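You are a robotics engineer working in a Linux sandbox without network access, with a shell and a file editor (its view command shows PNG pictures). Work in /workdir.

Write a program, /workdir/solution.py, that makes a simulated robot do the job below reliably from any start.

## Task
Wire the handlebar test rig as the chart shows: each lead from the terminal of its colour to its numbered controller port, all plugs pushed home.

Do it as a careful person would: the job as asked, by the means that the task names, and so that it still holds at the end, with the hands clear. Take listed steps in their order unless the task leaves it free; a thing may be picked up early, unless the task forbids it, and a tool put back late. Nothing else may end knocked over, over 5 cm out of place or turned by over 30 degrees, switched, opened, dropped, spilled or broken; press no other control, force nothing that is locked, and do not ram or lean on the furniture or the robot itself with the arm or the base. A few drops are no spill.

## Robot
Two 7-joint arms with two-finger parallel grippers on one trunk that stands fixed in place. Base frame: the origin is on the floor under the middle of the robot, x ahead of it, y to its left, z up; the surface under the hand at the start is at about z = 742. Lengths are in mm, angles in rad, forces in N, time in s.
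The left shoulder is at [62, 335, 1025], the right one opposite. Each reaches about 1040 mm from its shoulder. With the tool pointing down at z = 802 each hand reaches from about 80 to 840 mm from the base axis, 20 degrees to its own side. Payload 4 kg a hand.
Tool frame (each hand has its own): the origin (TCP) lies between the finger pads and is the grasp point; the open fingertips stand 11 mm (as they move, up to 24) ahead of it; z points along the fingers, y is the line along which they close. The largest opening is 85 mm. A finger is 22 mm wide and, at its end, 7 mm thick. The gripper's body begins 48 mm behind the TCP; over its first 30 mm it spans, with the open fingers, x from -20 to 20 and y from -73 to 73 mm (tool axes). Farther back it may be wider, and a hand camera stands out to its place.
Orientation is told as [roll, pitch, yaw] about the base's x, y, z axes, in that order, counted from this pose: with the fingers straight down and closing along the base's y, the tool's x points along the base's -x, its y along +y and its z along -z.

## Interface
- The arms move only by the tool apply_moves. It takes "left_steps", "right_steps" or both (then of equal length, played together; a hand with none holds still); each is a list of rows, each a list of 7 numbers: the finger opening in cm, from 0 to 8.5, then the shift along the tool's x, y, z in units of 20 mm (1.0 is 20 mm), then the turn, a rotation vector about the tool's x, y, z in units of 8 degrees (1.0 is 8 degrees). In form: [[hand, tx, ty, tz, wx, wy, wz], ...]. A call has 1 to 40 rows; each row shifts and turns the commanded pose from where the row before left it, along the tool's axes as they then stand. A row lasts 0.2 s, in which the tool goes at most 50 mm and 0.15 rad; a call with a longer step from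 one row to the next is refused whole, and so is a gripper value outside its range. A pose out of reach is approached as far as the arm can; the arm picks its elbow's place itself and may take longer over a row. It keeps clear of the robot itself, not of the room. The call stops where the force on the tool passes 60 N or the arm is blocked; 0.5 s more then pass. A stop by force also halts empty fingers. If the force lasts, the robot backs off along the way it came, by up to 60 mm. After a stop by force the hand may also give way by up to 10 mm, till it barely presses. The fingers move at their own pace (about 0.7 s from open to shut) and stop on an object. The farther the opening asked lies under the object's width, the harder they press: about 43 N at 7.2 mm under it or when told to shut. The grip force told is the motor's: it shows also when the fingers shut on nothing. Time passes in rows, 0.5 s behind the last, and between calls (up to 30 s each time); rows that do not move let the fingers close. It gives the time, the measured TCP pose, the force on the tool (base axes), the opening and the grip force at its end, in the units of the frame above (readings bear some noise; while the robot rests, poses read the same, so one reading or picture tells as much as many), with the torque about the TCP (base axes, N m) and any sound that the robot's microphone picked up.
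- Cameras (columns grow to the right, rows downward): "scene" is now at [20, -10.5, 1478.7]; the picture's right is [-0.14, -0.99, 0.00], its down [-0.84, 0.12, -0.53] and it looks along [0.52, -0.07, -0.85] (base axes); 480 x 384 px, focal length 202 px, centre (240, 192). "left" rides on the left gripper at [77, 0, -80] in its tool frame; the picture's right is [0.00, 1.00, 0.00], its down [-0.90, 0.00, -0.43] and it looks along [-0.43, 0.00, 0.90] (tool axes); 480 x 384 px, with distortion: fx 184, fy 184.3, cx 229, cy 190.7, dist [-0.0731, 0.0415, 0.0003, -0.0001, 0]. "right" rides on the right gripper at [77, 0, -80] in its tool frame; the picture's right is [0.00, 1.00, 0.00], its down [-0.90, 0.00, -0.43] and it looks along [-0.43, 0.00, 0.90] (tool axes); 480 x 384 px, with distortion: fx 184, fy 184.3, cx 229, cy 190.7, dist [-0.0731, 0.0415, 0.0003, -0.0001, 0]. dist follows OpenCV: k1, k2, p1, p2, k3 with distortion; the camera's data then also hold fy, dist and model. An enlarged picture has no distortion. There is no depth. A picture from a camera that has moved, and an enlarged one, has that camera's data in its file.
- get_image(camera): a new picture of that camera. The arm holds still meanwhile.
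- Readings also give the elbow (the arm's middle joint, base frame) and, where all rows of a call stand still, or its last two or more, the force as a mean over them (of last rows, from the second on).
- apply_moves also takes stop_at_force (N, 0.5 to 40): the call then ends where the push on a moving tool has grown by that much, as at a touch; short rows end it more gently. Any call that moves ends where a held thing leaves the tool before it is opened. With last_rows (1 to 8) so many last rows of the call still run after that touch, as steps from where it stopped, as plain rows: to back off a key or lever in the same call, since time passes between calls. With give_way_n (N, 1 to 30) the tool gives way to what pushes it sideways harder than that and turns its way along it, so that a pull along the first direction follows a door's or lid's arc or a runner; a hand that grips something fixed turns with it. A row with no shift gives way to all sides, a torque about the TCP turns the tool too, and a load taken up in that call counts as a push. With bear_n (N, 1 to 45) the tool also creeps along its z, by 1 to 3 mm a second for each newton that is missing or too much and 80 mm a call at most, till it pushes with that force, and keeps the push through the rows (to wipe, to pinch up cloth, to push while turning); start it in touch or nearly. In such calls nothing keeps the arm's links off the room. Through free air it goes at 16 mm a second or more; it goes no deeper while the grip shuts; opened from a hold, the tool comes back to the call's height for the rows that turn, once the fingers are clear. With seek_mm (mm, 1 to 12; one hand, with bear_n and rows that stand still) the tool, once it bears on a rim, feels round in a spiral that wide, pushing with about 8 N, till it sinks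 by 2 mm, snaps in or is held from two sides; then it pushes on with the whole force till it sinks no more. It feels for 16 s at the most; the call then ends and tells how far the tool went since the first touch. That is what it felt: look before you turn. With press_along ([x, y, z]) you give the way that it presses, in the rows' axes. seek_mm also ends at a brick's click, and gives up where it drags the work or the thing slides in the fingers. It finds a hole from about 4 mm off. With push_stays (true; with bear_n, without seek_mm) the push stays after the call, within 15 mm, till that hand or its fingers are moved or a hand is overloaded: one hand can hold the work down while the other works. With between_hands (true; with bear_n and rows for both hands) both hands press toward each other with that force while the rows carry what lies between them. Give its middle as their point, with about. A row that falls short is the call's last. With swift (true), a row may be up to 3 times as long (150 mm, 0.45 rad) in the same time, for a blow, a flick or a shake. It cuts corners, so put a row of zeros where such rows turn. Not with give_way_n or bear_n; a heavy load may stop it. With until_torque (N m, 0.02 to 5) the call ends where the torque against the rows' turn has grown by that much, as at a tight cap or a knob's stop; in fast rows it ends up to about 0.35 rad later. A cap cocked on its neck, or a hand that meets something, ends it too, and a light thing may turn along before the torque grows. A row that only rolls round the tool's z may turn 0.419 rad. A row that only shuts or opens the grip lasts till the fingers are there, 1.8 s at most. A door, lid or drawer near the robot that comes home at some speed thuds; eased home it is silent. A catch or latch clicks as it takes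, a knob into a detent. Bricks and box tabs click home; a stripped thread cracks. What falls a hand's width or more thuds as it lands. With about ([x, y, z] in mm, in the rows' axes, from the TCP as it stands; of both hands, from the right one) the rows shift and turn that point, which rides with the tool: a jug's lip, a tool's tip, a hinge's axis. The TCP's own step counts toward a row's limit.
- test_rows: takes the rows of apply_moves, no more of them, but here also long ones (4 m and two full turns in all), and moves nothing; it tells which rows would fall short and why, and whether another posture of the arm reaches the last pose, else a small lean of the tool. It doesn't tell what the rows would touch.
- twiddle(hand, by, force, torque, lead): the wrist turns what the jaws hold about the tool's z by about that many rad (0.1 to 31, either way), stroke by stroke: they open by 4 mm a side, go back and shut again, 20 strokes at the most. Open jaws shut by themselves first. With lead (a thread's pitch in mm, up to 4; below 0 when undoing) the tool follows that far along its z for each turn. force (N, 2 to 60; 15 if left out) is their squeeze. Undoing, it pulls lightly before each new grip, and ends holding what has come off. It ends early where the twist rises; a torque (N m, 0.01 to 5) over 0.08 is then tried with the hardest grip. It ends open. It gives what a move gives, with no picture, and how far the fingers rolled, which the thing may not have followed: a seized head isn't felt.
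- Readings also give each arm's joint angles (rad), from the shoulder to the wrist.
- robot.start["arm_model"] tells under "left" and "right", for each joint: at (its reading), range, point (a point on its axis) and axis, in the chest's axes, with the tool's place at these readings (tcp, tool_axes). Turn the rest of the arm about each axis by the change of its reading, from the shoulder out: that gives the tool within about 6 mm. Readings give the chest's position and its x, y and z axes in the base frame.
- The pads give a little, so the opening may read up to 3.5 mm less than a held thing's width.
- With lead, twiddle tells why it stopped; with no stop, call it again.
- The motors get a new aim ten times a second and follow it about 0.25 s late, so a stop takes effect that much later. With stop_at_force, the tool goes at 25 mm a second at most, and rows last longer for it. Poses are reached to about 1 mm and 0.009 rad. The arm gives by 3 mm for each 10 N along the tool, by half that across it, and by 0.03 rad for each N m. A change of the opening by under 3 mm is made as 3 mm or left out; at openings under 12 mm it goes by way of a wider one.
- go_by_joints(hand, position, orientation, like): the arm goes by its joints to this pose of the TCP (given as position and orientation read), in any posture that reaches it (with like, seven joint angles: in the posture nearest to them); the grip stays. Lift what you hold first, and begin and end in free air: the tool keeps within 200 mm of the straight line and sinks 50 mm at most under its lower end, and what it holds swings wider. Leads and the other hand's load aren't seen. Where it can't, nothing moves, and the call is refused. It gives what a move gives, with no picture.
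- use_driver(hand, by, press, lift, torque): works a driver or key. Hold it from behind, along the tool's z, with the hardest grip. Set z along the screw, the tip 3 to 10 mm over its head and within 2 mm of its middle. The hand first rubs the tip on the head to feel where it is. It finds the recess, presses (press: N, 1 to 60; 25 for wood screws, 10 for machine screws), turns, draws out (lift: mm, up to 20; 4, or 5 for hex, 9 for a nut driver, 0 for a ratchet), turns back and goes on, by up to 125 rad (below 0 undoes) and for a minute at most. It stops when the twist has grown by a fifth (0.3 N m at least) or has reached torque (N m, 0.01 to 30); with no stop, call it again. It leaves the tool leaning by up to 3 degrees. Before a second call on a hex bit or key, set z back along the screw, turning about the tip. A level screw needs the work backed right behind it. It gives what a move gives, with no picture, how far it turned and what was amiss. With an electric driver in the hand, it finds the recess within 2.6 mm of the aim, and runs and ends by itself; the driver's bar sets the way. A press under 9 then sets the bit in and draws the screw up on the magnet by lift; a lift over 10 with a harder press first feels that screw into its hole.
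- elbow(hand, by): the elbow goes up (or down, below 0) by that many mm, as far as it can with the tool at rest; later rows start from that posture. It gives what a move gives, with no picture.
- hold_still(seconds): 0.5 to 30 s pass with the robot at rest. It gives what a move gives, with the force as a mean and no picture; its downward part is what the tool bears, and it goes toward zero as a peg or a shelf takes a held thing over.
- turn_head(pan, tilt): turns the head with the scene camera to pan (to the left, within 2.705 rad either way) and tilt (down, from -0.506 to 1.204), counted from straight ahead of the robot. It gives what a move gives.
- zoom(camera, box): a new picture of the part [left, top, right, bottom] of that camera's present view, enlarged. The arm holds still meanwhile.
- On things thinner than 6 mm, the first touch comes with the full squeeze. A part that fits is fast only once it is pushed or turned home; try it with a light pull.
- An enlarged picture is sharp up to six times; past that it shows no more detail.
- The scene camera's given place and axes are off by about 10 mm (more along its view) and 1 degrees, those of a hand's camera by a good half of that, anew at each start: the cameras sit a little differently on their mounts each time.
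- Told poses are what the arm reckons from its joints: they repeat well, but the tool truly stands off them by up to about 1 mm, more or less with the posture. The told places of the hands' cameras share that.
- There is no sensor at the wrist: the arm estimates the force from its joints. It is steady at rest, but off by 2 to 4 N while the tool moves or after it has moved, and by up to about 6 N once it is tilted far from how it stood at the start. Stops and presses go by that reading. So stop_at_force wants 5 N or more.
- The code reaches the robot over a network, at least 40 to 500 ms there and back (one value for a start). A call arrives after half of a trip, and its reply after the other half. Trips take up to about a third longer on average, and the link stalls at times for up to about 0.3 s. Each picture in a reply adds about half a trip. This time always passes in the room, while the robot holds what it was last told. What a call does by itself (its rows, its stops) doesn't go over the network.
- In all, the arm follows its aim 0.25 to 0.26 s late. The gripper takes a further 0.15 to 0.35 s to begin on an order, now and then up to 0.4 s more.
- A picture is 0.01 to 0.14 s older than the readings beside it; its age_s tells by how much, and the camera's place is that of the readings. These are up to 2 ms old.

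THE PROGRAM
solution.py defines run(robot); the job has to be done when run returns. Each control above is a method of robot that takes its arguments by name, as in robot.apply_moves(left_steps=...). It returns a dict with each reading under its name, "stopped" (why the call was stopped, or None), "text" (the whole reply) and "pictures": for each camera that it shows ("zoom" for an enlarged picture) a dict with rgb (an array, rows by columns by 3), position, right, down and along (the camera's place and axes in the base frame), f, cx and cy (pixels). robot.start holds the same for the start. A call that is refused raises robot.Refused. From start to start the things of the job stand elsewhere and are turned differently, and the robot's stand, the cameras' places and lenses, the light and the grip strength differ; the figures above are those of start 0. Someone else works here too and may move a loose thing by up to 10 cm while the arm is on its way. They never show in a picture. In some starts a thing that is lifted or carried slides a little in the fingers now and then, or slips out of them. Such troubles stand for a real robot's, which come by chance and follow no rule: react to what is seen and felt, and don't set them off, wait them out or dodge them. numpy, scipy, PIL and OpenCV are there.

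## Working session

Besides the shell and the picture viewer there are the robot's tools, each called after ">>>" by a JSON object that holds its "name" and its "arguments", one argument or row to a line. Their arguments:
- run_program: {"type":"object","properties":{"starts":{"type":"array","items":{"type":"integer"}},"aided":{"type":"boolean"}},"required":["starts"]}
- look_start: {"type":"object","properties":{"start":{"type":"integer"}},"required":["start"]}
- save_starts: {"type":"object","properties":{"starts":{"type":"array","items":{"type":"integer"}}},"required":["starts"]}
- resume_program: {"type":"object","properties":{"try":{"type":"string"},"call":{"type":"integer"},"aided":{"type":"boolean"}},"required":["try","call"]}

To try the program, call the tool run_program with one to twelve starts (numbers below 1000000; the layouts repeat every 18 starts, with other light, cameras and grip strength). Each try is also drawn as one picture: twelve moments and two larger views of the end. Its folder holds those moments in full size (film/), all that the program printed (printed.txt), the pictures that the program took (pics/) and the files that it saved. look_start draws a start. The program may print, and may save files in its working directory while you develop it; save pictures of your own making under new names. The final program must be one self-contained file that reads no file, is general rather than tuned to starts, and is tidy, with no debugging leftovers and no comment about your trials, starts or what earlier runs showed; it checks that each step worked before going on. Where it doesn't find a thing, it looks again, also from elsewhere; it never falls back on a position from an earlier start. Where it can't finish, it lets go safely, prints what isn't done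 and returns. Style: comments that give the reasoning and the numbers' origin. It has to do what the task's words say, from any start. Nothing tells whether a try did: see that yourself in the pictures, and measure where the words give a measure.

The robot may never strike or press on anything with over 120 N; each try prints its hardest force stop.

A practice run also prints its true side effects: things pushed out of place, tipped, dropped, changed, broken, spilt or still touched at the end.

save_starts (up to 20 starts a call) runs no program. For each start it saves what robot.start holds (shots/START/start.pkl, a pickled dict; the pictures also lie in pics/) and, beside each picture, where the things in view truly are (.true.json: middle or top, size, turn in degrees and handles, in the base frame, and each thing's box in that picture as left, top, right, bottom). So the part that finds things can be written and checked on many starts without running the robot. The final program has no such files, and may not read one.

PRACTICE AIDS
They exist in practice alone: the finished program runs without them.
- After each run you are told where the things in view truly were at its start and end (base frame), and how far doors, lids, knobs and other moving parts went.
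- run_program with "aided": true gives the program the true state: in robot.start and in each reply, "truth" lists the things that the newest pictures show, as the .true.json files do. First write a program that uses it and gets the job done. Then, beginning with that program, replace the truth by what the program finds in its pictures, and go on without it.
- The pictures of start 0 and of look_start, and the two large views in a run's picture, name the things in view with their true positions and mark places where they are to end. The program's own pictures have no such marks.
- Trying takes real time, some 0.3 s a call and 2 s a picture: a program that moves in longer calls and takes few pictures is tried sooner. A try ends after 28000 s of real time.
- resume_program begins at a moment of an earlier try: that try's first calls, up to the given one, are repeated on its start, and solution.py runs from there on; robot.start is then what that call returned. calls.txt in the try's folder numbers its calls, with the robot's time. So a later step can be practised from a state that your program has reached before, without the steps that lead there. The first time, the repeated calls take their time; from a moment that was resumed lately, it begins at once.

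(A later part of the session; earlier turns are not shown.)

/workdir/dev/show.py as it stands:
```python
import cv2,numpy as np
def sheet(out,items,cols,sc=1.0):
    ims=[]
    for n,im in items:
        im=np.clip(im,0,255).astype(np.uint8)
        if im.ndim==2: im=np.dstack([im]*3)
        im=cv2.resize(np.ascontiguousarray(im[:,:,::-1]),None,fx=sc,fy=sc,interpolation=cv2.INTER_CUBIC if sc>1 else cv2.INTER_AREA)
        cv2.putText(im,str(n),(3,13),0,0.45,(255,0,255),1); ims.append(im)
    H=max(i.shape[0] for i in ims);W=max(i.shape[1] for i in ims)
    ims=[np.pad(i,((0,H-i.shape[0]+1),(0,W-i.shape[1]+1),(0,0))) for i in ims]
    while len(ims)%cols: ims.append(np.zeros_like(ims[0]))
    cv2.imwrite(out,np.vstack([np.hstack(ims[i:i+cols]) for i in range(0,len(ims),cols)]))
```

```bash
cd /workdir; for d in $(ls -d runs/* | tail -1); do echo $d; cut -c1-260 $d/log.txt | grep -v "push 5 \|push 10 "; done
```

```text
runs/010_start2
[4] chart {'red': 1, 'yellow': 5, 'green': 4, 'blue': 2, 'white': 3}
[6] cal left 9 [0.17 0.13 0.13] [637.45 -61.78 780.82] -0.54 0.05
[8] cal left 5 [ 1.13 -0.99 -1.06] [637.22 -60.38 781.93] -0.39 0.05
[10] cal left 7 [ 0.69 -0.16 -1.89] [637.38 -60.33 783.47] -0.28 0.07
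[12] cal left 8 [ 0.08  0.42 -2.14] [637.52 -60.43 783.87] -0.08 0.14
[14] cal left 8 [ 0.    0.39 -2.16] [637.52 -60.44 783.85] -0.06 0.12
[16] cal left 7 [ 0.15  0.32 -2.25] [637.31 -60.47 783.86] -0.12 0.13
[20] cal right 8 [ 0.05 -0.05 -0.02] [640.55 -64.02 786.32] 0.11 0.02
[22] cal right 7 [ 2.79 -1.73 -3.76] [636.93 -61.23 787.31] 0.17 0.08
[24] cal right 9 [ 3.22 -3.58 -2.13] [637.19 -60.77 784.29] 0.13 0.17
[26] cal right 7 [ 2.91 -3.41 -2.12] [637.05 -60.95 784.2 ] 0.14 0.17
[28] cal right 7 [ 3.15 -3.48 -2.18] [637.08 -60.91 784.17] 0.06 0.16
[30] cal right 8 [ 3.1  -3.77 -2.26] [636.79 -60.92 784.  ] 0.06 0.17
[33] scene [ 0.67  0.98 17.32  0.01 -0.01 -0.01] 0.05
[35] loose {'white': [(-97, 55, 25, 1.0), (-64, -9, 24, 1.0)], 'red': [(-77, -272, -11, 0.86), (-66, -202, -5, 0.77)], 'green': [(-67, 248, 0, 0.9), (-66, 320, 1, 0.89)], 'blue': [(-162, 106, 4, 0.9), (-167, 178, 4, 0.84)], 'yellow': [(-88, -61, 19, 0.94), (-6
[35] ===  blue blue right 67.00
[37] pick right Plug(colour='blue', centre=array([474.95,  45.81, 748.  ]), yaw=0.0655931955759117, score=1.0)
[41] touch -0.10 opening 11.9
[48] push 15 [10.47  0.47 -0.28] 13.10 snap
[56] loose {'white': [(-97, 55, 24, 1.0), (-64, -9, 25, 1.0)], 'red': [(-77, -272, -11, 0.89), (-66, -202, -5, 0.76)], 'green': [(-67, 248, 0, 0.95), (-66, 320, 1, 0.9)], 'blue': [(-167, 179, 73, 0.88)], 'yellow': [(-63, -127, 14, 0.95), (-88, -61, 19, 0.9)]}
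[56] ===  blue 2 left 43.40
[58] pick left Plug(colour='blue', centre=array([471.07, 119.27, 747.86]), yaw=1.3262846379700397, score=1.0)
[62] touch 0.14 opening 11.9
[69] push 15 [10.49 -0.08 -0.25] 11.00 snap
[77] loose {'white': [(-97, 55, 24, 1.0), (-64, -9, 25, 1.0)], 'red': [(-76, -272, -10, 0.9), (-66, -202, -6, 0.79)], 'green': [(-67, 248, 0, 0.91), (-66, 320, 1, 0.89)], 'yellow': [(-63, -127, 14, 0.98), (-88, -61, 19, 0.94)]}
[77] ===  yellow yellow right 108.80
[79] pick right Plug(colour='yellow', centre=array([ 572.91, -187.75,  748.  ]), yaw=0.2910994528703372, score=1.0)
[83] touch -0.00 opening 11.9
[90] push 15 [7.58 0.38 0.19] 16.80 None
[91] push 20 [11.74  0.29  0.14] 19.30 snap
[99] loose {'white': [(-97, 55, 25, 1.0)], 'red': [(-77, -272, -10, 0.88)], 'green': [(-66, 320, 1, 0.93), (-67, 248, 0, 0.88)], 'yellow': [(-87, -61, 18, 0.97)]}
[99] ===  yellow 5 right 180.80
[101] pick right Plug(colour='yellow', centre=array([ 548.7, -121. ,  748. ]), yaw=0.3642858555929731, score=1.0)
[105] touch -0.10 opening 11.9
[112] push 15 [9.31 0.32 0.84] 15.30 None
[113] push 20 [11.27  0.31  0.49] 19.70 snap
[121] loose {'white': [(-97, 55, 25, 1.0), (-64, -9, 27, 0.96)], 'red': [(-76, -272, -10, 0.87), (-64, -204, -3, 0.69)], 'green': [(-66, 320, 1, 0.89), (-67, 248, 0, 0.89)]}
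[121] ===  green 4 left 145.20
[123] pick left Plug(colour='green', centre=array([569.46, 187.26, 747.86]), yaw=-0.018447993106852856, score=1.0)
[127] touch -0.16 opening 11.9
[134] push 15 [ 7.63 -0.26  0.11] 11.00 None
[135] push 20 [10.69 -0.22 -0.04] 15.20 snap
[143] loose {'white': [(-97, 55, 25, 1.0), (-63, -8, 26, 0.81)], 'red': [(-77, -272, -10, 0.88), (-64, -204, -3, 0.71)], 'green': [(-66, 321, 54, 0.89)]}
[143] ===  green green left 258.20
[145] pick left Plug(colour='green', centre=array([570.4 , 260.38, 747.86]), yaw=0.9902666322499103, score=1.0)
[149] touch 0.14 opening 11.9
[156] push 15 [ 5.22 -0.05 -0.05] 19.20 None
[157] push 20 [ 6.17 -0.06 -0.26] 27.00 None
[158] push 25 [10.77 -0.04 -1.16] 26.40 snap
[166] loose {'white': [(-97, 55, 25, 1.0), (-64, -9, 25, 0.64)], 'red': [(-76, -272, -10, 0.87), (-64, -204, -3, 0.7)]}
[166] relay right
[168] pick right Plug(colour='red', centre=array([ 572.04, -264.58,  748.  ]), yaw=-0.01935489677885771, score=1.0)
[172] touch -0.20 opening 11.9
[178] HEARD thud
[180] loose {'white': [(-98, 53, 28, 1.0), (-64, -9, 24, 0.77)], 'red': [(-150, -47, 105, 0.99), (-75, -277, -53, 0.87)]}
[180] ===  red red left 296.30
[182] pick left Plug(colour='red', centre=array([ 484.62, -105.3 ,  747.86]), yaw=1.5501835427354882, score=0.6388006806373596)
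[186] touch 7.04 opening 12.7
[193] push 15 [4.24 0.57 0.72] 17.90 None
[194] push 20 [4.19 0.1  0.18] 26.10 None
[195] push 25 [ 4.22 -0.12 -0.66] 29.60 None
[196] push 30 [ 4.52 -0.21 -1.15] 29.60 None
[197] push 35 [ 4.68 -0.19 -1.36] 30.60 None
[203] HEARD thud
[205] loose {'white': [(-98, 53, 28, 1.0)], 'red': [(-189, 392, 158, 1.0)]}
[205] ===  red 1 left 378.60
[207] pick left Plug(colour='red', centre=array([445.73, 330.52, 747.86]), yaw=2.5111611907809444, score=0.9943812489509583)
[211] touch 0.24 opening 11.9
[218] push 15 [ 1.82 -1.93 -2.51] 22.40 None
[219] push 20 [ 1.84 -2.11 -2.85] 29.60 None
[220] push 25 [ 1.9  -2.26 -2.96] 33.40 None
[221] push 30 [ 2.03 -2.35 -2.8 ] 34.80 None
[222] push 35 [ 2.12 -2.38 -2.88] 36.80 None
[230] loose {'white': [(-64, -8, 24, 0.56)]}
[230] TROUBLE plug not seen
[232] loose {'white': [(-64, -8, 24, 0.57)]}
[232] TROUBLE plug not seen
[234] loose {'white': [(-64, -8, 24, 0.58)]}
[234] TROUBLE plug not seen
[236] loose {'white': [(-64, -9, 23, 0.56)]}
[236] TROUBLE plug not seen
[238] loose {'white': [(-64, -8, 24, 0.55)]}
[238] TROUBLE plug not seen
[240] loose {'white': [(-64, -8, 24, 0.56)]}
```

```bash
cd /workdir && ls && ls runs dev src v | head -120 && cat mk.sh && cat src/10_head.py src/20_view.py src/30_rig.py
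```

```text
__pycache__
dev
mk.sh
pics
runs
shots
solution.py
src
start0
v
dev:
ba1.py
base.py
cam.py
debug.py
e1.py
e2.py
e3.py
e4.py
e5.py
e6.py
lib.py
mont.py
show.py
t1.py
t2.py

runs:
002_start1
003_start0
004_start0
005_start0
006_start0
007_start2
009_start1
009_start12
009_start13
010_start2

src:
10_head.py
20_view.py
30_rig.py
40_leads.py
50_arm.py
60_job.py

v:
a.png
all0.png
all1.png
b.png
#!/bin/bash
cd /workdir; cat src/*.py dev/debug.py > solution.py; python3 -m py_compile solution.py; date
"""Wire the handlebar test rig as its chart shows."""
import itertools
from dataclasses import dataclass

import cv2
import numpy as np
from scipy import ndimage
from scipy.optimize import least_squares
from scipy.spatial.transform import Rotation

HANDS = ("left", "right")
SIDE = {"left": 1, "right": -1}
UP = np.array([0.0, 0.0, 1.0])
BENCH_GUESS = 742.0
TERMINALS = {"white": 340.0, "red": 250.0, "green": 160.0, "blue": -160.0, "yellow": -250.0}
PORTS = {1: 68.0, 2: 34.0, 3: 0.0, 4: -34.0, 5: -68.0}
SOCKETS = {**TERMINALS, **PORTS}
COLOURS = tuple(TERMINALS)
SOCKET_HEIGHT = 42.0
SOCKET_RADIUS = 8.0
FINGERTIP = 24.0


class Trouble(Exception):
    """A step did not work out."""


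def heading(yaw):
    return np.array([np.cos(yaw), np.sin(yaw), 0.0])


def leftward(yaw):
    return np.array([-np.sin(yaw), np.cos(yaw), 0.0])


def wrap(angle):
    return (angle + np.pi) % (2 * np.pi) - np.pi


@dataclass
class Rig:
    """Where the rig stands: the mouth of port 3, and the way that plugs go in."""
    origin: np.ndarray
    yaw: float

    def point(self, inward, left, up=0.0):
        return self.origin + inward * heading(self.yaw) + left * leftward(self.yaw) + up * UP

    def socket(self, name):
        return self.point(0.0, SOCKETS[name])

    def local(self, points):
        return (points - self.origin) @ np.array([heading(self.yaw), leftward(self.yaw), UP]).T

    @property
    def bench(self):
        return self.origin[2] - SOCKET_HEIGHT


# ---------------------------------------------------------------- pictures

class View:
    """A picture with its camera. `mount` corrects the told place: a shift (mm) and a
    rotation vector, both in the camera's own axes, so it holds wherever the camera goes."""

    def __init__(self, picture, mount=np.zeros(6)):
        self.picture = picture
        self.rgb = picture["rgb"]
        told = np.array([picture["right"], picture["down"], picture["along"]], float)
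        self.position = picture["position"] + mount[:3] @ told
        self.axes = Rotation.from_rotvec(mount[3:]).as_matrix() @ told
        self.focal = np.array([picture["f"], picture.get("fy", picture["f"])])
        self.centre = np.array([picture["cx"], picture["cy"]])
        self.dist = np.array(picture.get("dist", np.zeros(5)), float)

    def project(self, points):
        local = (points - self.position) @ self.axes.T
        depth = np.maximum(local[..., 2], 1e-3)
        x, y = local[..., 0] / depth, local[..., 1] / depth
        k1, k2, p1, p2, k3 = self.dist
        r2 = x * x + y * y
        radial = 1 + r2 * (k1 + r2 * (k2 + r2 * k3))
        bent = np.stack([x * radial + 2 * p1 * x * y + p2 * (r2 + 2 * x * x),
                         y * radial + 2 * p2 * x * y + p1 * (r2 + 2 * y * y)], -1)
        return bent * self.focal + self.centre

    def onto_level(self, points, z):
        """Where the lines of sight through these points meet the level z."""
        sight = points - self.position
        return self.position + sight * (z - self.position[2]) / sight[..., 2:]

    def sample(self, grid):
        """The picture at a grid of points in the room, and which of them it shows."""
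        pixels = np.clip(self.project(grid) - 0.5, -1e4, 1e4).astype(np.float32)
        rows, columns = self.rgb.shape[:2]
        shown = ((pixels >= 0) & (pixels <= [columns - 1, rows - 1])).all(-1)
        image = cv2.remap(self.rgb, pixels, None, cv2.INTER_LINEAR, borderMode=cv2.BORDER_REPLICATE)
        return image.astype(np.float32), shown


def plane_grid(origin, row_axis, row_span, column_axis, column_span, step):
    rows = np.arange(row_span[0], row_span[1] + step / 2, step)
    columns = np.arange(column_span[0], column_span[1] + step / 2, step)
    return origin + rows[:, None, None] * row_axis + columns[None, :, None] * column_axis


def at(grid, row, column):
    """The point of a regular grid at a fractional index."""
    return grid[0, 0] + row * (grid[1, 0] - grid[0, 0]) + column * (grid[0, 1] - grid[0, 0])


def ramp(value, low, high):
    return np.clip((value - low) / (high - low), 0.0, 1.0).astype(np.float32)


def balanced(image, where):
    """Takes out the colour cast: bench, wall and chart are grey, and they fill most of a view."""
    pixels = image[where]
    top = pixels.max(-1)
    grey = pixels[(top > 50) & (top < 250) & (pixels.min(-1) > 0.6 * top)]
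    if len(grey) < 50:
        return image
    cast = np.median(grey / grey.mean(-1, keepdims=True), axis=0)
    return image / cast.astype(np.float32)


def hues(image):
    """How surely (0 to 1) each pixel has each of the four strong colours."""
    red, green, blue = np.moveaxis(image, -1, 0)
    top = image.max(-1) + 12.0
    return {
        "red": ramp((red - np.maximum(green, blue)) / top, 0.15, 0.40) * ramp(green / top, 0.65, 0.5),
        "yellow": ramp((np.minimum(red, green) - blue) / top, 0.20, 0.45) * ramp(green / top, 0.45, 0.6),
        "green": ramp((green - np.maximum(red, blue)) / top, 0.08, 0.25),
        "blue": ramp((blue - np.maximum(red, green)) / top, 0.10, 0.28),
    }


# ---------------------------------------------------------------- finding the rig

def rough_rig(view):
    """Finds the rig, to a few cm, by the pattern of its four coloured terminal blocks."""
    step = 5.0
    level = np.array([0.0, 0.0, BENCH_GUESS + SOCKET_HEIGHT])
    best_score, best = 0.0, None
    for yaw in np.radians(np.arange(-30, 31, 2)):
        grid = plane_grid(level, heading(yaw), (250, 1000), leftward(yaw), (-900, 900), step)
        image, shown = view.sample(grid)
        colours = hues(balanced(image, shown))
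        score = 1.0
        for name, strength in colours.items():
            block = cv2.blur(strength * shown, (9, 13))
            beside = cv2.blur(strength * shown, (33, 13))
            score = score * np.roll(np.clip(block - beside, 0.02, 1), -int(TERMINALS[name] / step), axis=1)
        row, column = np.unravel_index(score.argmax(), score.shape)
        if score[row, column] > best_score:
            best_score, best = score[row, column], Rig(grid[row, column] - 15 * heading(yaw), yaw)
    return best if best_score ** 0.25 > 0.12 else None


def dark_discs(view, rig):
    """Points on the rig's front plane where the picture shows a disc like a socket's."""
    step = 0.5
    grid = plane_grid(rig.origin, UP, (-60, 60), leftward(rig.yaw), (-320, 410), step)
    image, shown = view.sample(grid)
    light = cv2.GaussianBlur(np.log(image.max(-1) + 10), (0, 0), 1.0)
    radius = np.hypot(*np.mgrid[-21:22, -21:22]) * step
    pattern = ramp(radius, SOCKET_RADIUS - 1, SOCKET_RADIUS + 1) + 0.3 * np.exp(-(radius - 3.5) ** 2)
    inside = (radius < SOCKET_RADIUS + 2.5).astype(np.float32)
    inside /= inside.sum()
    pattern = (pattern - (pattern * inside).sum()).astype(np.float32)
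    spread = cv2.filter2D(light ** 2, -1, inside) - cv2.filter2D(light, -1, inside) ** 2
    match = cv2.filter2D(light, -1, pattern * inside) / np.sqrt((spread + 1e-3) * (pattern ** 2 * inside).sum())
    match *= ndimage.minimum_filter(shown, 43)
    peaks = np.argwhere((match > 0.6) & (match == ndimage.maximum_filter(match, 21)))

    turn = np.linspace(0, 2 * np.pi, 48, endpoint=False)
    oval = np.stack([turn * 0 + 1, np.sin(turn), np.cos(turn), np.sin(2 * turn), np.cos(2 * turn)], 1)
    reach = np.arange(SOCKET_RADIUS - 2.5, SOCKET_RADIUS + 2.6, 0.125) / step
    discs = []
    for row, column in peaks.astype(float):
        for _ in range(3):
            spokes = ndimage.map_coordinates(
                light, [row + np.outer(np.sin(turn), reach), column + np.outer(np.cos(turn), reach)], order=1)
            rise = np.gradient(spokes, axis=1)
            rise = np.maximum(rise - 0.5 * rise.max(1, keepdims=True), 0) + 1e-9
            edge = (rise * reach).sum(1) / rise.sum(1)
            fit = np.linalg.lstsq(oval, edge, rcond=None)[0]
            row, column = row + fit[1], column + fit[2]
        if (edge - oval @ fit).std() * step < 0.3:
            discs.append(at(grid, row, column))
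    return np.array(discs).reshape(-1, 3)


def find_sockets(view, rig, doubt):
    """{socket: pixel}. Every pair of discs is tried as every pair of sockets; the pairing that
    explains most discs wins. The ports repeat every 34 mm, so a tie counts as not found."""
    discs = dark_discs(view, rig)
    flat = rig.local(view.onto_level(discs, rig.origin[2]))
    spots = flat[:, 1] + 1j * flat[:, 0]
    names = sorted(SOCKETS, key=SOCKETS.get)
    places = np.array([SOCKETS[name] for name in names])
    pairings = set()
    for i, j in itertools.permutations(range(len(spots)), 2):
        for a, b in itertools.combinations(range(len(places)), 2):
            stretch = (spots[j] - spots[i]) / (places[b] - places[a])
            if abs(stretch - 1) > 0.2 or abs(spots[i] - places[a]) > doubt:
                continue
            miss = np.abs((spots[i] + stretch * (places - places[a]))[:, None] - spots)
            pairings.add(tuple((k, miss[k].argmin()) for k in range(len(places)) if miss[k].min() < 3.0))
    ranked = sorted(pairings, key=len, reverse=True)
    if not ranked or len(ranked[0]) < (3 if doubt < 17 else 4):
        return {}
    if any(len(other) == len(ranked[0]) and not set(other) & set(ranked[0]) for other in ranked[1:]):
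        return {}
    return {names[k]: view.project(discs[i]) for k, i in ranked[0]}


def adjust(sightings, rig, rig_doubt, mount_doubt):
    """The camera's mount and the rig's place that best explain the sockets seen.
    sightings: [(picture, {socket: pixel})]. Also gives the typical miss left, in mm."""
    def misses(x):
        moved = Rig(rig.origin + x[6:9], rig.yaw + x[9])
        out = []
        for picture, seen in sightings:
            view = View(picture, x[:6])
            points = np.array([moved.socket(name) for name in seen])
            scale = np.linalg.norm(points - view.position, axis=1, keepdims=True) / view.focal
            out.append(((view.project(points) - list(seen.values())) * scale).ravel())
        return np.concatenate(out)

    noise = 0.3
    doubt = np.repeat([mount_doubt, mount_doubt / 570, rig_doubt, rig_doubt / 300], [3, 3, 3, 1])
    x = least_squares(lambda x: np.r_[misses(x) / noise, x / doubt], np.zeros(10),
                      x_scale=doubt, loss="soft_l1", f_scale=2.0).x
    return x[:6], Rig(rig.origin + x[6:9], rig.yaw + x[9]), np.sqrt(np.mean(misses(x) ** 2))


def read_chart(view, rig):
    """{colour: port}, or None. Each coloured line on the chart runs level to the circle of its
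    port, and the circles count from the top. White shows no line, so its row is the one left."""
    grid = plane_grid(rig.point(200, 0), -UP, (-520, -60), -leftward(rig.yaw), (-330, 330), 1.5)
    image, shown = view.sample(grid)
    ends = {}
    for colour, strength in hues(balanced(image, shown)).items():
        parts, _ = ndimage.label(ndimage.binary_closing(strength * shown > 0.5, np.ones((1, 5))))
        lines = [(k + 1, box) for k, box in enumerate(ndimage.find_objects(parts))
                 if box[1].stop - box[1].start > max(80, 3 * (box[0].stop - box[0].start))]
        if len(lines) != 1:
            return None
        label, (_, columns) = lines[0]
        ends[colour] = np.array([np.nonzero(parts[:, columns.stop - 8:columns.stop] == label)[0].mean(), columns.stop])
    heights = np.sort([end[0] for end in ends.values()])
    pitch = np.median(np.diff(heights))
    rows = {colour: int(round((end[0] - heights[0]) / pitch)) for colour, end in ends.items()}
    if len(set(rows.values())) < 4 or max(rows.values()) > 4:
        return None
    slope, first = np.polyfit(list(rows.values()), list(ends.values()), 1)

    def circle(row):
        y, x = first + row * slope
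        return cv2.getRectSubPix(image.min(-1), (int(pitch), int(0.8 * pitch)), (x + 0.45 * pitch, y)).ravel()

    typical = np.mean([circle(row) for row in rows.values()], axis=0)
    free = [row for row in range(max(rows.values()) - 4, 5) if row not in rows.values()]
    rows["white"] = max(free, key=lambda row: np.corrcoef(circle(row), typical)[0, 1])
    return {colour: row - min(rows.values()) + 1 for colour, row in rows.items()}
```

```bash
cd /workdir && cat src/40_leads.py src/50_arm.py
```

```text
# ---------------------------------------------------------------- finding the plugs

PLUG_RADIUS = 6.0
PIN_TIP, BODY_FRONT, BODY_REAR, BOOT_END = 24.0, 14.0, -16.0, -24.0


@dataclass
class Plug:
    colour: str
    centre: np.ndarray
    yaw: float
    score: float = 1.0

    def point(self, along, left=0.0, up=0.0):
        return self.centre + along * heading(self.yaw) + left * leftward(self.yaw) + up * UP


class Plan:
    """A picture redrawn as seen from straight above, for things at one level."""

    def __init__(self, view, origin, yaw, ahead, across, step):
        self.view, self.step = view, step
        self.grid = plane_grid(origin, heading(yaw), ahead, leftward(yaw), across, step)
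        image, self.shown = view.sample(self.grid)
        self.image = image = balanced(image, self.shown)
        top = image.max(-1)
        coarse = cv2.resize(top, None, fx=step / 2, fy=step / 2, interpolation=cv2.INTER_AREA)
        ground = cv2.medianBlur(np.clip(coarse, 0, 255).astype(np.uint8), 25).astype(np.float32)
        ground = cv2.resize(cv2.GaussianBlur(ground, (0, 0), 2), top.shape[::-1]) + 5
        self.maps = hues(image)
        coloured = np.max(list(self.maps.values()), axis=0)
        self.maps["white"] = ramp(image.min(-1) / ground, 1.03, 1.18) * (1 - coloured)
        self.maps["dark"] = ramp(top / ground, 0.75, 0.5) * (1 - coloured)
        for name in self.maps:
            self.maps[name] *= self.shown

    def values(self, layer, points):
        index = [(points - self.grid[0, 0]) @ (axis - self.grid[0, 0]) / self.step ** 2
                 for axis in (self.grid[1, 0], self.grid[0, 1])]
        return ndimage.map_coordinates(layer, index, order=1)

    def patch(self, name, centres, yaws, along, across):
        """Mean of a map over a set of points in the frame of each of many trial plugs."""
        a, b = (v.ravel() for v in np.meshgrid(along, across))
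        cos, sin = np.cos(yaws)[..., None], np.sin(yaws)[..., None]
        offsets = np.stack([a * cos - b * sin, a * sin + b * cos, 0 * a * cos], -1)
        return self.values(self.maps[name], centres[..., None, :] + offsets).mean(-1)

    def likeness(self, colour, centres, yaws):
        """How much like a plug (0 to 1): a coloured body, bare beside and ahead, a black boot."""
        def part(name, along, across):
            return self.patch(name, centres, yaws, along, across)
        body = part(colour, np.linspace(-13, 11, 7), [-3.5, 0, 3.5])
        beside = part(colour, np.linspace(-20, 12, 5), [-10, 10])
        ahead = part(colour, [21, 24], [-4, 4])
        boot = part("dark", [-22, -20], [-1, 1])
        return np.clip(body - 0.7 * beside - 0.3 * ahead, 0, 1) * (0.25 + 0.75 * boot)

    def plugs(self, colour):
        """Everything that looks like a plug of this colour, the likeliest first."""
        size = int(9 / self.step) | 1
        thick = cv2.blur(self.maps[colour], (size, size))
        thick -= cv2.blur(self.maps[colour], (4 * size + 1, 4 * size + 1))
        seeds = np.argwhere((thick > 0.35) & (thick == ndimage.maximum_filter(thick, 2 * size)))
        found = []
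        for row, column in seeds:
            plug = Plug(colour, self.grid[row, column], 0.0)
            yaws = np.radians(np.arange(0, 360, 8))[:, None]
            slide = np.arange(-14, 15, 2.0)[:, None]
            centres = plug.centre + slide * np.stack([np.cos(yaws), np.sin(yaws), 0 * yaws], -1)
            scores = self.likeness(colour, centres, yaws)
            k, j = np.unravel_index(scores.argmax(), scores.shape)
            if scores[k, j] > 0.25:
                found.append(self.refine(Plug(colour, centres[k, j], yaws[k, 0])))
        kept = []
        for plug in sorted(found, key=lambda p: -p.score):
            if plug.score > 0.55 and all(np.linalg.norm(plug.centre - other.centre) > 11 for other in kept):
                kept.append(plug)
        return kept

    def refine(self, plug):
        """Centres the plug on its outline, which is symmetric from whatever side it is seen."""
        across = np.arange(-9, 9.1, 0.5)
        stations = np.r_[-22:-18.9:1, -13:10.1:1]
        along = np.arange(-30, 24.1, 0.5)
        for _ in range(4):
            points = plug.point(stations[:, None, None], across[None, :, None])
            weight = np.where(stations[:, None] < BODY_REAR, self.values(self.maps["dark"], points) * (np.abs(across) < 6),
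                              self.values(self.maps[plug.colour], points)) + 1e-3
            slope, offset = np.polyfit(stations, weight @ across / weight.sum(1), 1, w=np.sqrt(weight.sum(1)))
            plug = Plug(plug.colour, plug.point(0, offset), wrap(plug.yaw + np.arctan(slope)))
            points = plug.point(along[:, None, None], np.array([-4.5, -3.5, 3.5, 4.5])[None, :, None])
            weight = self.values(self.maps[plug.colour], points).mean(1) * (np.abs(along + 1) < 21) + 1e-3
            plug.centre = plug.point(weight @ along / weight.sum() - (BODY_FRONT + BODY_REAR) / 2)
        plug.score = float(self.likeness(plug.colour, plug.centre, np.array(plug.yaw)))
        return plug


# ---------------------------------------------------------------- moving

FINGERS_DOWN = np.diag([-1.0, 1.0, -1.0])
CAMERA_PLACE = np.array([77.0, 0.0, -80.0])
CAMERA_AXES = np.array([[0.0, 1.0, 0.0], [-0.903, 0.0, -0.43], [-0.43, 0.0, 0.903]])
EASY_POSTURE = [-0.7, 0.35, -0.7, 1.6, 0.25, 1.3, 2.5]


def tool_axes(yaw, pitch=0.0, roll=0.0):
    return Rotation.from_euler("xyz", [roll, pitch, yaw]).as_matrix() @ FINGERS_DOWN


class Arm:
    """One arm with its gripper and camera."""

    def __init__(self, robot, name):
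        self.robot, self.name = robot, name
        self.reply = robot.start
        self.aim = self.pose
        self.jaws = 85.0
        self.mount = np.zeros(6)
        self.rig = None
        self.parked = False

    def read(self, what):
        return np.array(self.reply[f"{self.name}_{what}"], float)

    @property
    def pose(self):
        roll, pitch, yaw = self.read("orientation")
        return self.read("position"), tool_axes(yaw, pitch, roll)

    def rows(self, path, step, turn):
        rows = []
        position, axes = self.aim
        for goal, goal_axes in path:
            twist = Rotation.from_matrix(axes.T @ goal_axes).as_rotvec()
            count = int(max(np.linalg.norm(goal - position) / step, np.linalg.norm(twist) / turn)) + 1
            for _ in range(count):
                shift = axes.T @ (goal - position) / count
                rows.append([float(v) for v in (self.jaws / 10, *shift / 20, *np.degrees(twist) / count / 8)])
                axes = axes @ Rotation.from_rotvec(twist / count).as_matrix()
            position = goal
        return rows

    def can_follow(self, path):
        reply = self.robot.test_rows(**{f"{self.name}_steps": self.rows(path, 150.0, 0.5)})
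        return "fall short" not in reply["text"]

    def move(self, *path, step=40.0, jaws=None, **options):
        """Goes through the poses in straight lines. Tells whether it got to the last one."""
        if jaws is not None:
            self.jaws = jaws
        self.parked = False
        rows = self.rows(path, step, 0.12)
        for first in range(0, len(rows), 40):
            self.reply = self.robot.apply_moves(**{f"{self.name}_steps": rows[first:first + 40]}, **options)
            if self.reply["stopped"] or "out of reach" in self.reply["text"]:
                self.aim = self.pose
                return False
        self.aim = path[-1]
        return True

    def shift(self, by, **options):
        return self.move((self.aim[0] + by, self.aim[1]), **options)

    def park(self):
        if self.parked:
            return
        side = SIDE[self.name]
        position, yaw = np.array([430.0, side * 430.0, 1030.0]), side * 0.45
        lifted = np.r_[self.aim[0][:2], max(self.aim[0][2], 930.0)]
        if not self.move((lifted, self.aim[1]), (position, tool_axes(yaw)), step=48.0) or \
                np.abs(self.read("joint angles") - EASY_POSTURE).max() > 0.8:
            self.reply = self.robot.go_by_joints(hand=self.name, position=position.tolist(),
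                                                 orientation=[0.0, 0.0, yaw], like=EASY_POSTURE)
            self.aim = (position, tool_axes(yaw))
        self.parked = True

    def look(self):
        return View(self.robot.get_image(camera=self.name)["pictures"][self.name], self.mount)

    def look_at(self, points):
        """An enlarged picture of the points. The camera's pose follows from the tool's."""
        position, axes = self.pose
        right, down, along = CAMERA_AXES @ axes.T
        whole = dict(self.robot.start["pictures"][self.name],
                     position=position + axes @ CAMERA_PLACE, right=right, down=down, along=along)
        reply = self.robot.zoom(camera=self.name, box=zoom_box(View(whole, self.mount), points))
        return View(reply["pictures"]["zoom"], self.mount)


def zoom_box(view, points):
    """The smallest box of the picture's shape that holds the points."""
    pixels = view.project(points)
    size = np.array(view.rgb.shape[1::-1], float)
    half = size * np.clip((np.ptp(pixels, axis=0) / size).max(), 1 / 6, 1) / 2
    middle = np.clip((pixels.min(0) + pixels.max(0)) / 2, half, size - half)
    return [int(round(v)) for v in (*(middle - half), *(middle + half))]
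```

```bash
cd /workdir && cat src/60_job.py dev/debug.py dev/lib.py dev/mont.py
```

```text
# ---------------------------------------------------------------- the job

GRIP_AT = -3.0
TIP_IN_HAND = np.array([GRIP_AT - PIN_TIP, 0.0, FINGERTIP + 1.0 - PLUG_RADIUS])
CARRY = 70.0
HOVER = 115.0


class Job:
    def __init__(self, robot):
        self.robot = robot
        self.arms = [Arm(robot, name) for name in HANDS]
        self.wired = {}

    def scene_zoom(self, points):
        reply = self.robot.zoom(camera="scene", box=zoom_box(self.scene, np.array(points)))
        return View(reply["pictures"]["zoom"], self.scene_mount)

    def survey(self):
        for arm in self.arms:
            arm.park()
        self.scene_mount = np.zeros(6)
        self.scene = View(self.robot.get_image(camera="scene")["pictures"]["scene"])
        rig = rough_rig(self.scene)
        view = self.scene_zoom([rig.point(i, l, u) for i, u in ((100, 60), (220, 450)) for l in (-260, 300)])
        self.chart = read_chart(view, rig)
        log("chart", self.chart)
        for arm in self.arms:
            self.calibrate(arm, rig)
            rig = arm.rig
            arm.park()
        self.rig = rig = Rig(np.mean([a.rig.origin for a in self.arms], axis=0), np.mean([a.rig.yaw for a in self.arms]))
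        sightings = [(view.picture, find_sockets(view, rig, 45)) for view in self.bench_views()]
        self.scene_mount, _, miss = adjust([s for s in sightings if s[1]], rig, 0.05, 12.0)
        self.scene = View(self.scene.picture, self.scene_mount)
        log("scene", self.scene_mount, miss)

    def calibrate(self, arm, rough):
        side, sightings, rig = SIDE[arm.name], [], rough
        for left, yaw, pitch, roll, reach in ((70, 0, -35, 0, 130), (40, 40, -25, 0, 90), (90, 5, -20, 25, 90),
                                              (90, 5, -20, -25, 90), (110, 0, -8, 0, 90), (140, -10, -45, 0, 90)):
            axes = tool_axes(rig.yaw + side * np.radians(yaw), np.radians(pitch), np.radians(roll))
            arm.move((rig.point(0, side * left) - reach * axes[:, 2], axes), jaws=85.0)
            view = arm.look()
            seen = find_sockets(view, rig, 16 if sightings else 50)
            if seen:
                sightings.append((view.picture, seen))
                arm.mount, rig, miss = adjust(sightings, rough, 50.0, 6.0)
            log("cal", arm.name, len(seen), arm.mount[:3], rig.origin, np.degrees(rig.yaw), miss)
        arm.rig = rig

    def bench_views(self):
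        return [self.scene_zoom([self.rig.point(i, l, -SOCKET_HEIGHT) for i in (-380, 50) for l in span])
                for span in ((-30, 520), (-460, 90))]

    def overview(self):
        for arm in self.arms:
            arm.park()
        level = self.rig.point(0, 0, PLUG_RADIUS - SOCKET_HEIGHT)
        self.plans = [Plan(view, level, self.rig.yaw, (-400, 20), span, 1.0)
                      for view, span in zip(self.bench_views(), ((-60, 600), (-540, 120)))]
        self.loose = {}
        for colour in COLOURS:
            kept = []
            for plug in sorted((p for plan in self.plans for p in plan.plugs(colour)), key=lambda p: -p.score):
                if self.rig.local(plug.centre)[0] < -12 and all(np.linalg.norm(plug.centre - o.centre) > 11 for o in kept):
                    kept.append(plug)
            self.loose[colour] = kept[:2 - list(self.wired.values()).count(colour)]
        log("loose", {c: [(*np.round(self.rig.local(p.centre)[:2]).astype(int).tolist(), int(np.degrees(p.yaw)), round(p.score, 2)) for p in ps] for c, ps in self.loose.items() if ps})

    def grasp_pose(self, arm, plug, up=0.0):
        return np.r_[plug.point(GRIP_AT)[:2], arm.rig.bench + FINGERTIP + 1.0 + up], tool_axes(plug.yaw)

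    def socket_pose(self, arm, socket, depth, up=0.0):
        axes = tool_axes(arm.rig.yaw)
        return arm.rig.point(depth, SOCKETS[socket], up) - axes @ TIP_IN_HAND, axes

    def feasible(self, arm, plug, socket):
        return arm.can_follow([self.grasp_pose(arm, plug, HOVER), self.grasp_pose(arm, plug), self.grasp_pose(arm, plug, CARRY),
                               self.socket_pose(arm, socket, -10, 30), self.socket_pose(arm, socket, 35)])

    def pick(self, arm, plug):
        above, axes = self.grasp_pose(arm, plug, HOVER)
        lookout = above + 50 * heading(plug.yaw)
        lookout -= max(0.0, arm.rig.local(lookout)[0] + 10) * heading(arm.rig.yaw)
        arm.move((lookout, axes), jaws=24.0, step=48.0)
        view = arm.look_at(np.array([plug.point(a, l) for a in (-60, 50) for l in (-55, 55)]))
        plan = Plan(view, np.r_[plug.centre[:2], arm.rig.bench + PLUG_RADIUS], plug.yaw, (-90, 80), (-90, 90), 0.5)
        near = [p for p in plan.plugs(plug.colour) if np.linalg.norm(p.centre - plug.centre) < 35]
        if not near:
            raise Trouble("the plug is no longer there")
        plug = min(near, key=lambda p: np.linalg.norm(p.centre - plug.centre))
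        log("pick", arm.name, plug)
        arm.move(self.grasp_pose(arm, plug, CARRY), self.grasp_pose(arm, plug, 20))
        arm.move(self.grasp_pose(arm, plug, -5), step=4.0, stop_at_force=5)
        touch = arm.pose[0][2] - FINGERTIP - arm.rig.bench
        arm.move(self.grasp_pose(arm, plug, touch))
        arm.shift(0, jaws=0.0)
        log("touch", touch, "opening", arm.read("opening"))
        if not 10.5 < arm.read("opening") < 13.5:
            arm.shift(0, jaws=24.0)
            raise Trouble("the fingers did not close on the plug")
        self.look_in_hand(arm)
        if not arm.shift(CARRY * UP, step=10.0, stop_at_force=12):
            log("lift stopped", arm.reply["stopped"])

    def look_in_hand(self, arm):
        position, axes = arm.pose
        return arm.look_at(position + np.array([[x, y, 19.0] for x in (-50, 30) for y in (-20, 20)]) @ axes.T)

    def insert(self, arm, socket):
        if not arm.move(self.socket_pose(arm, socket, -14, 30), self.socket_pose(arm, socket, -10), step=10.0, stop_at_force=12):
            log("carry stopped", arm.reply["stopped"], arm.read("wrist_force"))
            arm.shift(0, jaws=24.0)
            raise Trouble("carry")
        self.look_in_hand(arm)
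        for depth in range(5, 36, 5):
            arm.move(self.socket_pose(arm, socket, depth), step=3.0)
            position, axes = arm.pose
            tip = arm.rig.local(position + axes @ TIP_IN_HAND) - [0, SOCKETS[socket], 0]
            force = -arm.read("wrist_force") @ heading(arm.rig.yaw)
            log("push", depth, tip, round(force, 1), arm.reply.get("heard"))
            if arm.reply.get("heard") or force > 45:
                break
        self.look_in_hand(arm)
        arm.move(arm.pose)
        arm.shift(0, jaws=21.0)
        arm.shift(50 * UP - 10 * heading(arm.rig.yaw), step=15.0)
        arm.look_at(np.array([arm.rig.point(i, SOCKETS[socket] + l) for i in (-50, 10) for l in (-25, 25)]))

    def relay(self, plug, socket):
        for arm in self.arms:
            spot = Plug(plug.colour, np.array([self.rig.origin[0] - 130, 0.0, plug.centre[2]]), 0.0)
            path = [self.grasp_pose(arm, plug, HOVER), self.grasp_pose(arm, plug), self.grasp_pose(arm, plug, CARRY), self.grasp_pose(arm, spot, CARRY), self.grasp_pose(arm, spot)]
            if arm.can_follow(path):
                log("relay", arm.name)
                self.pick(arm, plug)
                arm.move(self.grasp_pose(arm, spot, CARRY), self.grasp_pose(arm, spot, 1), step=10.0, stop_at_force=12)
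                arm.shift(0, jaws=24.0)
                arm.shift(CARRY * UP)
                return
        raise Trouble("no arm reaches")

    def step(self, colour):
        sockets = sorted((s for s in (colour, self.chart[colour]) if s not in self.wired), key=SOCKETS.get)
        plugs = sorted(self.loose[colour], key=lambda p: self.rig.local(p.centre)[1])
        if len(plugs) < len(sockets):
            raise Trouble("plug not seen")
        k = -1 if np.mean([SOCKETS[s] - self.rig.local(p.centre)[1] for s, p in zip(sockets, plugs)]) > 0 else 0
        plug, socket = plugs[k], sockets[k]
        middle = (plug.centre[1] + self.rig.socket(socket)[1]) / 2
        for arm in self.arms if middle > 0 else self.arms[::-1]:
            if self.feasible(arm, plug, socket):
                log("=== ", colour, socket, arm.name, arm.reply["clock"])
                self.pick(arm, plug)
                self.insert(arm, socket)
                self.wired[socket] = colour
                return
        self.relay(plug, socket)


def run(robot):
    job = Job(robot)
    job.survey()
    for colour in ("blue", "yellow", "green", "red", "white"):
        for _ in range(5):
            if list(job.wired.values()).count(colour) == 2:
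                break
            job.overview()
            try:
                job.step(colour)
            except Trouble as trouble:
                log("TROUBLE", trouble)
    job.overview()


import pickle as _pickle, traceback as _tb
np.set_printoptions(precision=2, suppress=True, linewidth=200, legacy='1.25')
_log = open('log.txt', 'w')
_REC = []
def log(*a):
    _log.write('[%d] ' % _Spy.n + ' '.join(('%.2f' % x if isinstance(x, float) else str(x)) for x in a) + '\n'); _log.flush()
class _Spy:
    n = 0
    def __init__(s, r):
        s._r = r; s.start = r.start; s.Refused = r.Refused; s.state = {}
    def __getattr__(s, name):
        def f(**k):
            r = getattr(s._r, name)(**k)
            if name != 'test_rows': _Spy.n += 1
            s.state.update({a: b for a, b in r.items() if a.split('_')[0] in ('left', 'right', 'clock')})
            if r.get('heard') and 'snap' not in str(r.get('heard')): log('HEARD', r['heard'])
            if r.get('stopped') and 'as much as was asked' not in r['stopped']: log('STOP', r['stopped'])
            if name != 'test_rows' and 'out of reach' in r['text']: log('SHORT', [l for l in r['text'].split('\n') if 'out of reach' in l][0][-120:])
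            if r.get('pictures'):
                import inspect
                who = [x.function for x in inspect.stack()[1:5]]
                for c, p in r['pictures'].items():
                    _REC.append(dict(n=_Spy.n, cam=k.get('camera'), who=who, state=dict(s.state), truth=r.get('truth'),
                                     pic={a: b for a, b in p.items() if a != 'rgb'}, jpg=cv2.imencode('.png', p['rgb'])[1]))
            return r
        return f
_run = run
_JOBS = []
_init = Job.__init__
def _init2(self, robot):
    _JOBS.append(self); _init(self, robot)
Job.__init__ = _init2
def run(robot):
    try:
        _run(_Spy(robot))
    except Exception:
        log(_tb.format_exc()); print('CRASH')
    j = _JOBS[0]
    cal = {a.name: (a.mount, a.rig and (a.rig.origin, a.rig.yaw)) for a in j.arms}
    cal['scene'] = (getattr(j, 'scene_mount', None), getattr(j, 'rig', None) and (j.rig.origin, j.rig.yaw))
    _pickle.dump(dict(rec=_REC, cal=cal), open('rec.pkl', 'wb'))
import glob,json,pickle,sys,time
_src=''.join(open(f).read() for f in sorted(glob.glob('/workdir/src/*.py')))
exec(compile(_src,'core','exec'))
np.set_printoptions(precision=2,suppress=True,linewidth=170)
def loadpic(f):
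    d=json.load(open(f[:-4]+'.json'))
    d={k:(np.array(v) if isinstance(v,list) else v) for k,v in d.items()}
    d['rgb']=cv2.imread(f)[:,:,::-1].copy()
    return d
exec(open('/workdir/dev/show.py').read())
def log(*a): print(*a)
def loadrun(run):
    D=pickle.load(open(run+'/rec.pkl','rb'))
    for r in D['rec']:
        r['pic']['rgb']=cv2.imdecode(r.pop('jpg'),1)
        m=D['cal'][r['cam']][0]
        r['view']=View(r['pic'],np.zeros(6) if m is None else m)
    D['rig']={k:Rig(*v[1]) for k,v in D['cal'].items() if v[1]}
    return D
import sys,cv2,numpy as np
out=sys.argv[1]; cols=int(sys.argv[2]); sc=float(sys.argv[3]); fs=sys.argv[4:]
ims=[]
for f in fs:
    im=cv2.imread(f)
    if ims and im.shape!=sh: im=cv2.resize(im,(sh[1],sh[0]))
    sh=im.shape
    im=cv2.resize(im,None,fx=sc,fy=sc,interpolation=cv2.INTER_CUBIC if sc>1 else cv2.INTER_AREA)
    cv2.putText(im,f.split('/')[-1][:-4],(3,14),0,0.5,(255,0,255),1)
    ims.append(im)
while len(ims)%cols: ims.append(np.zeros_like(ims[0]))
cv2.imwrite(out,np.vstack([np.hstack(ims[i:i+cols]) for i in range(0,len(ims),cols)]))
```

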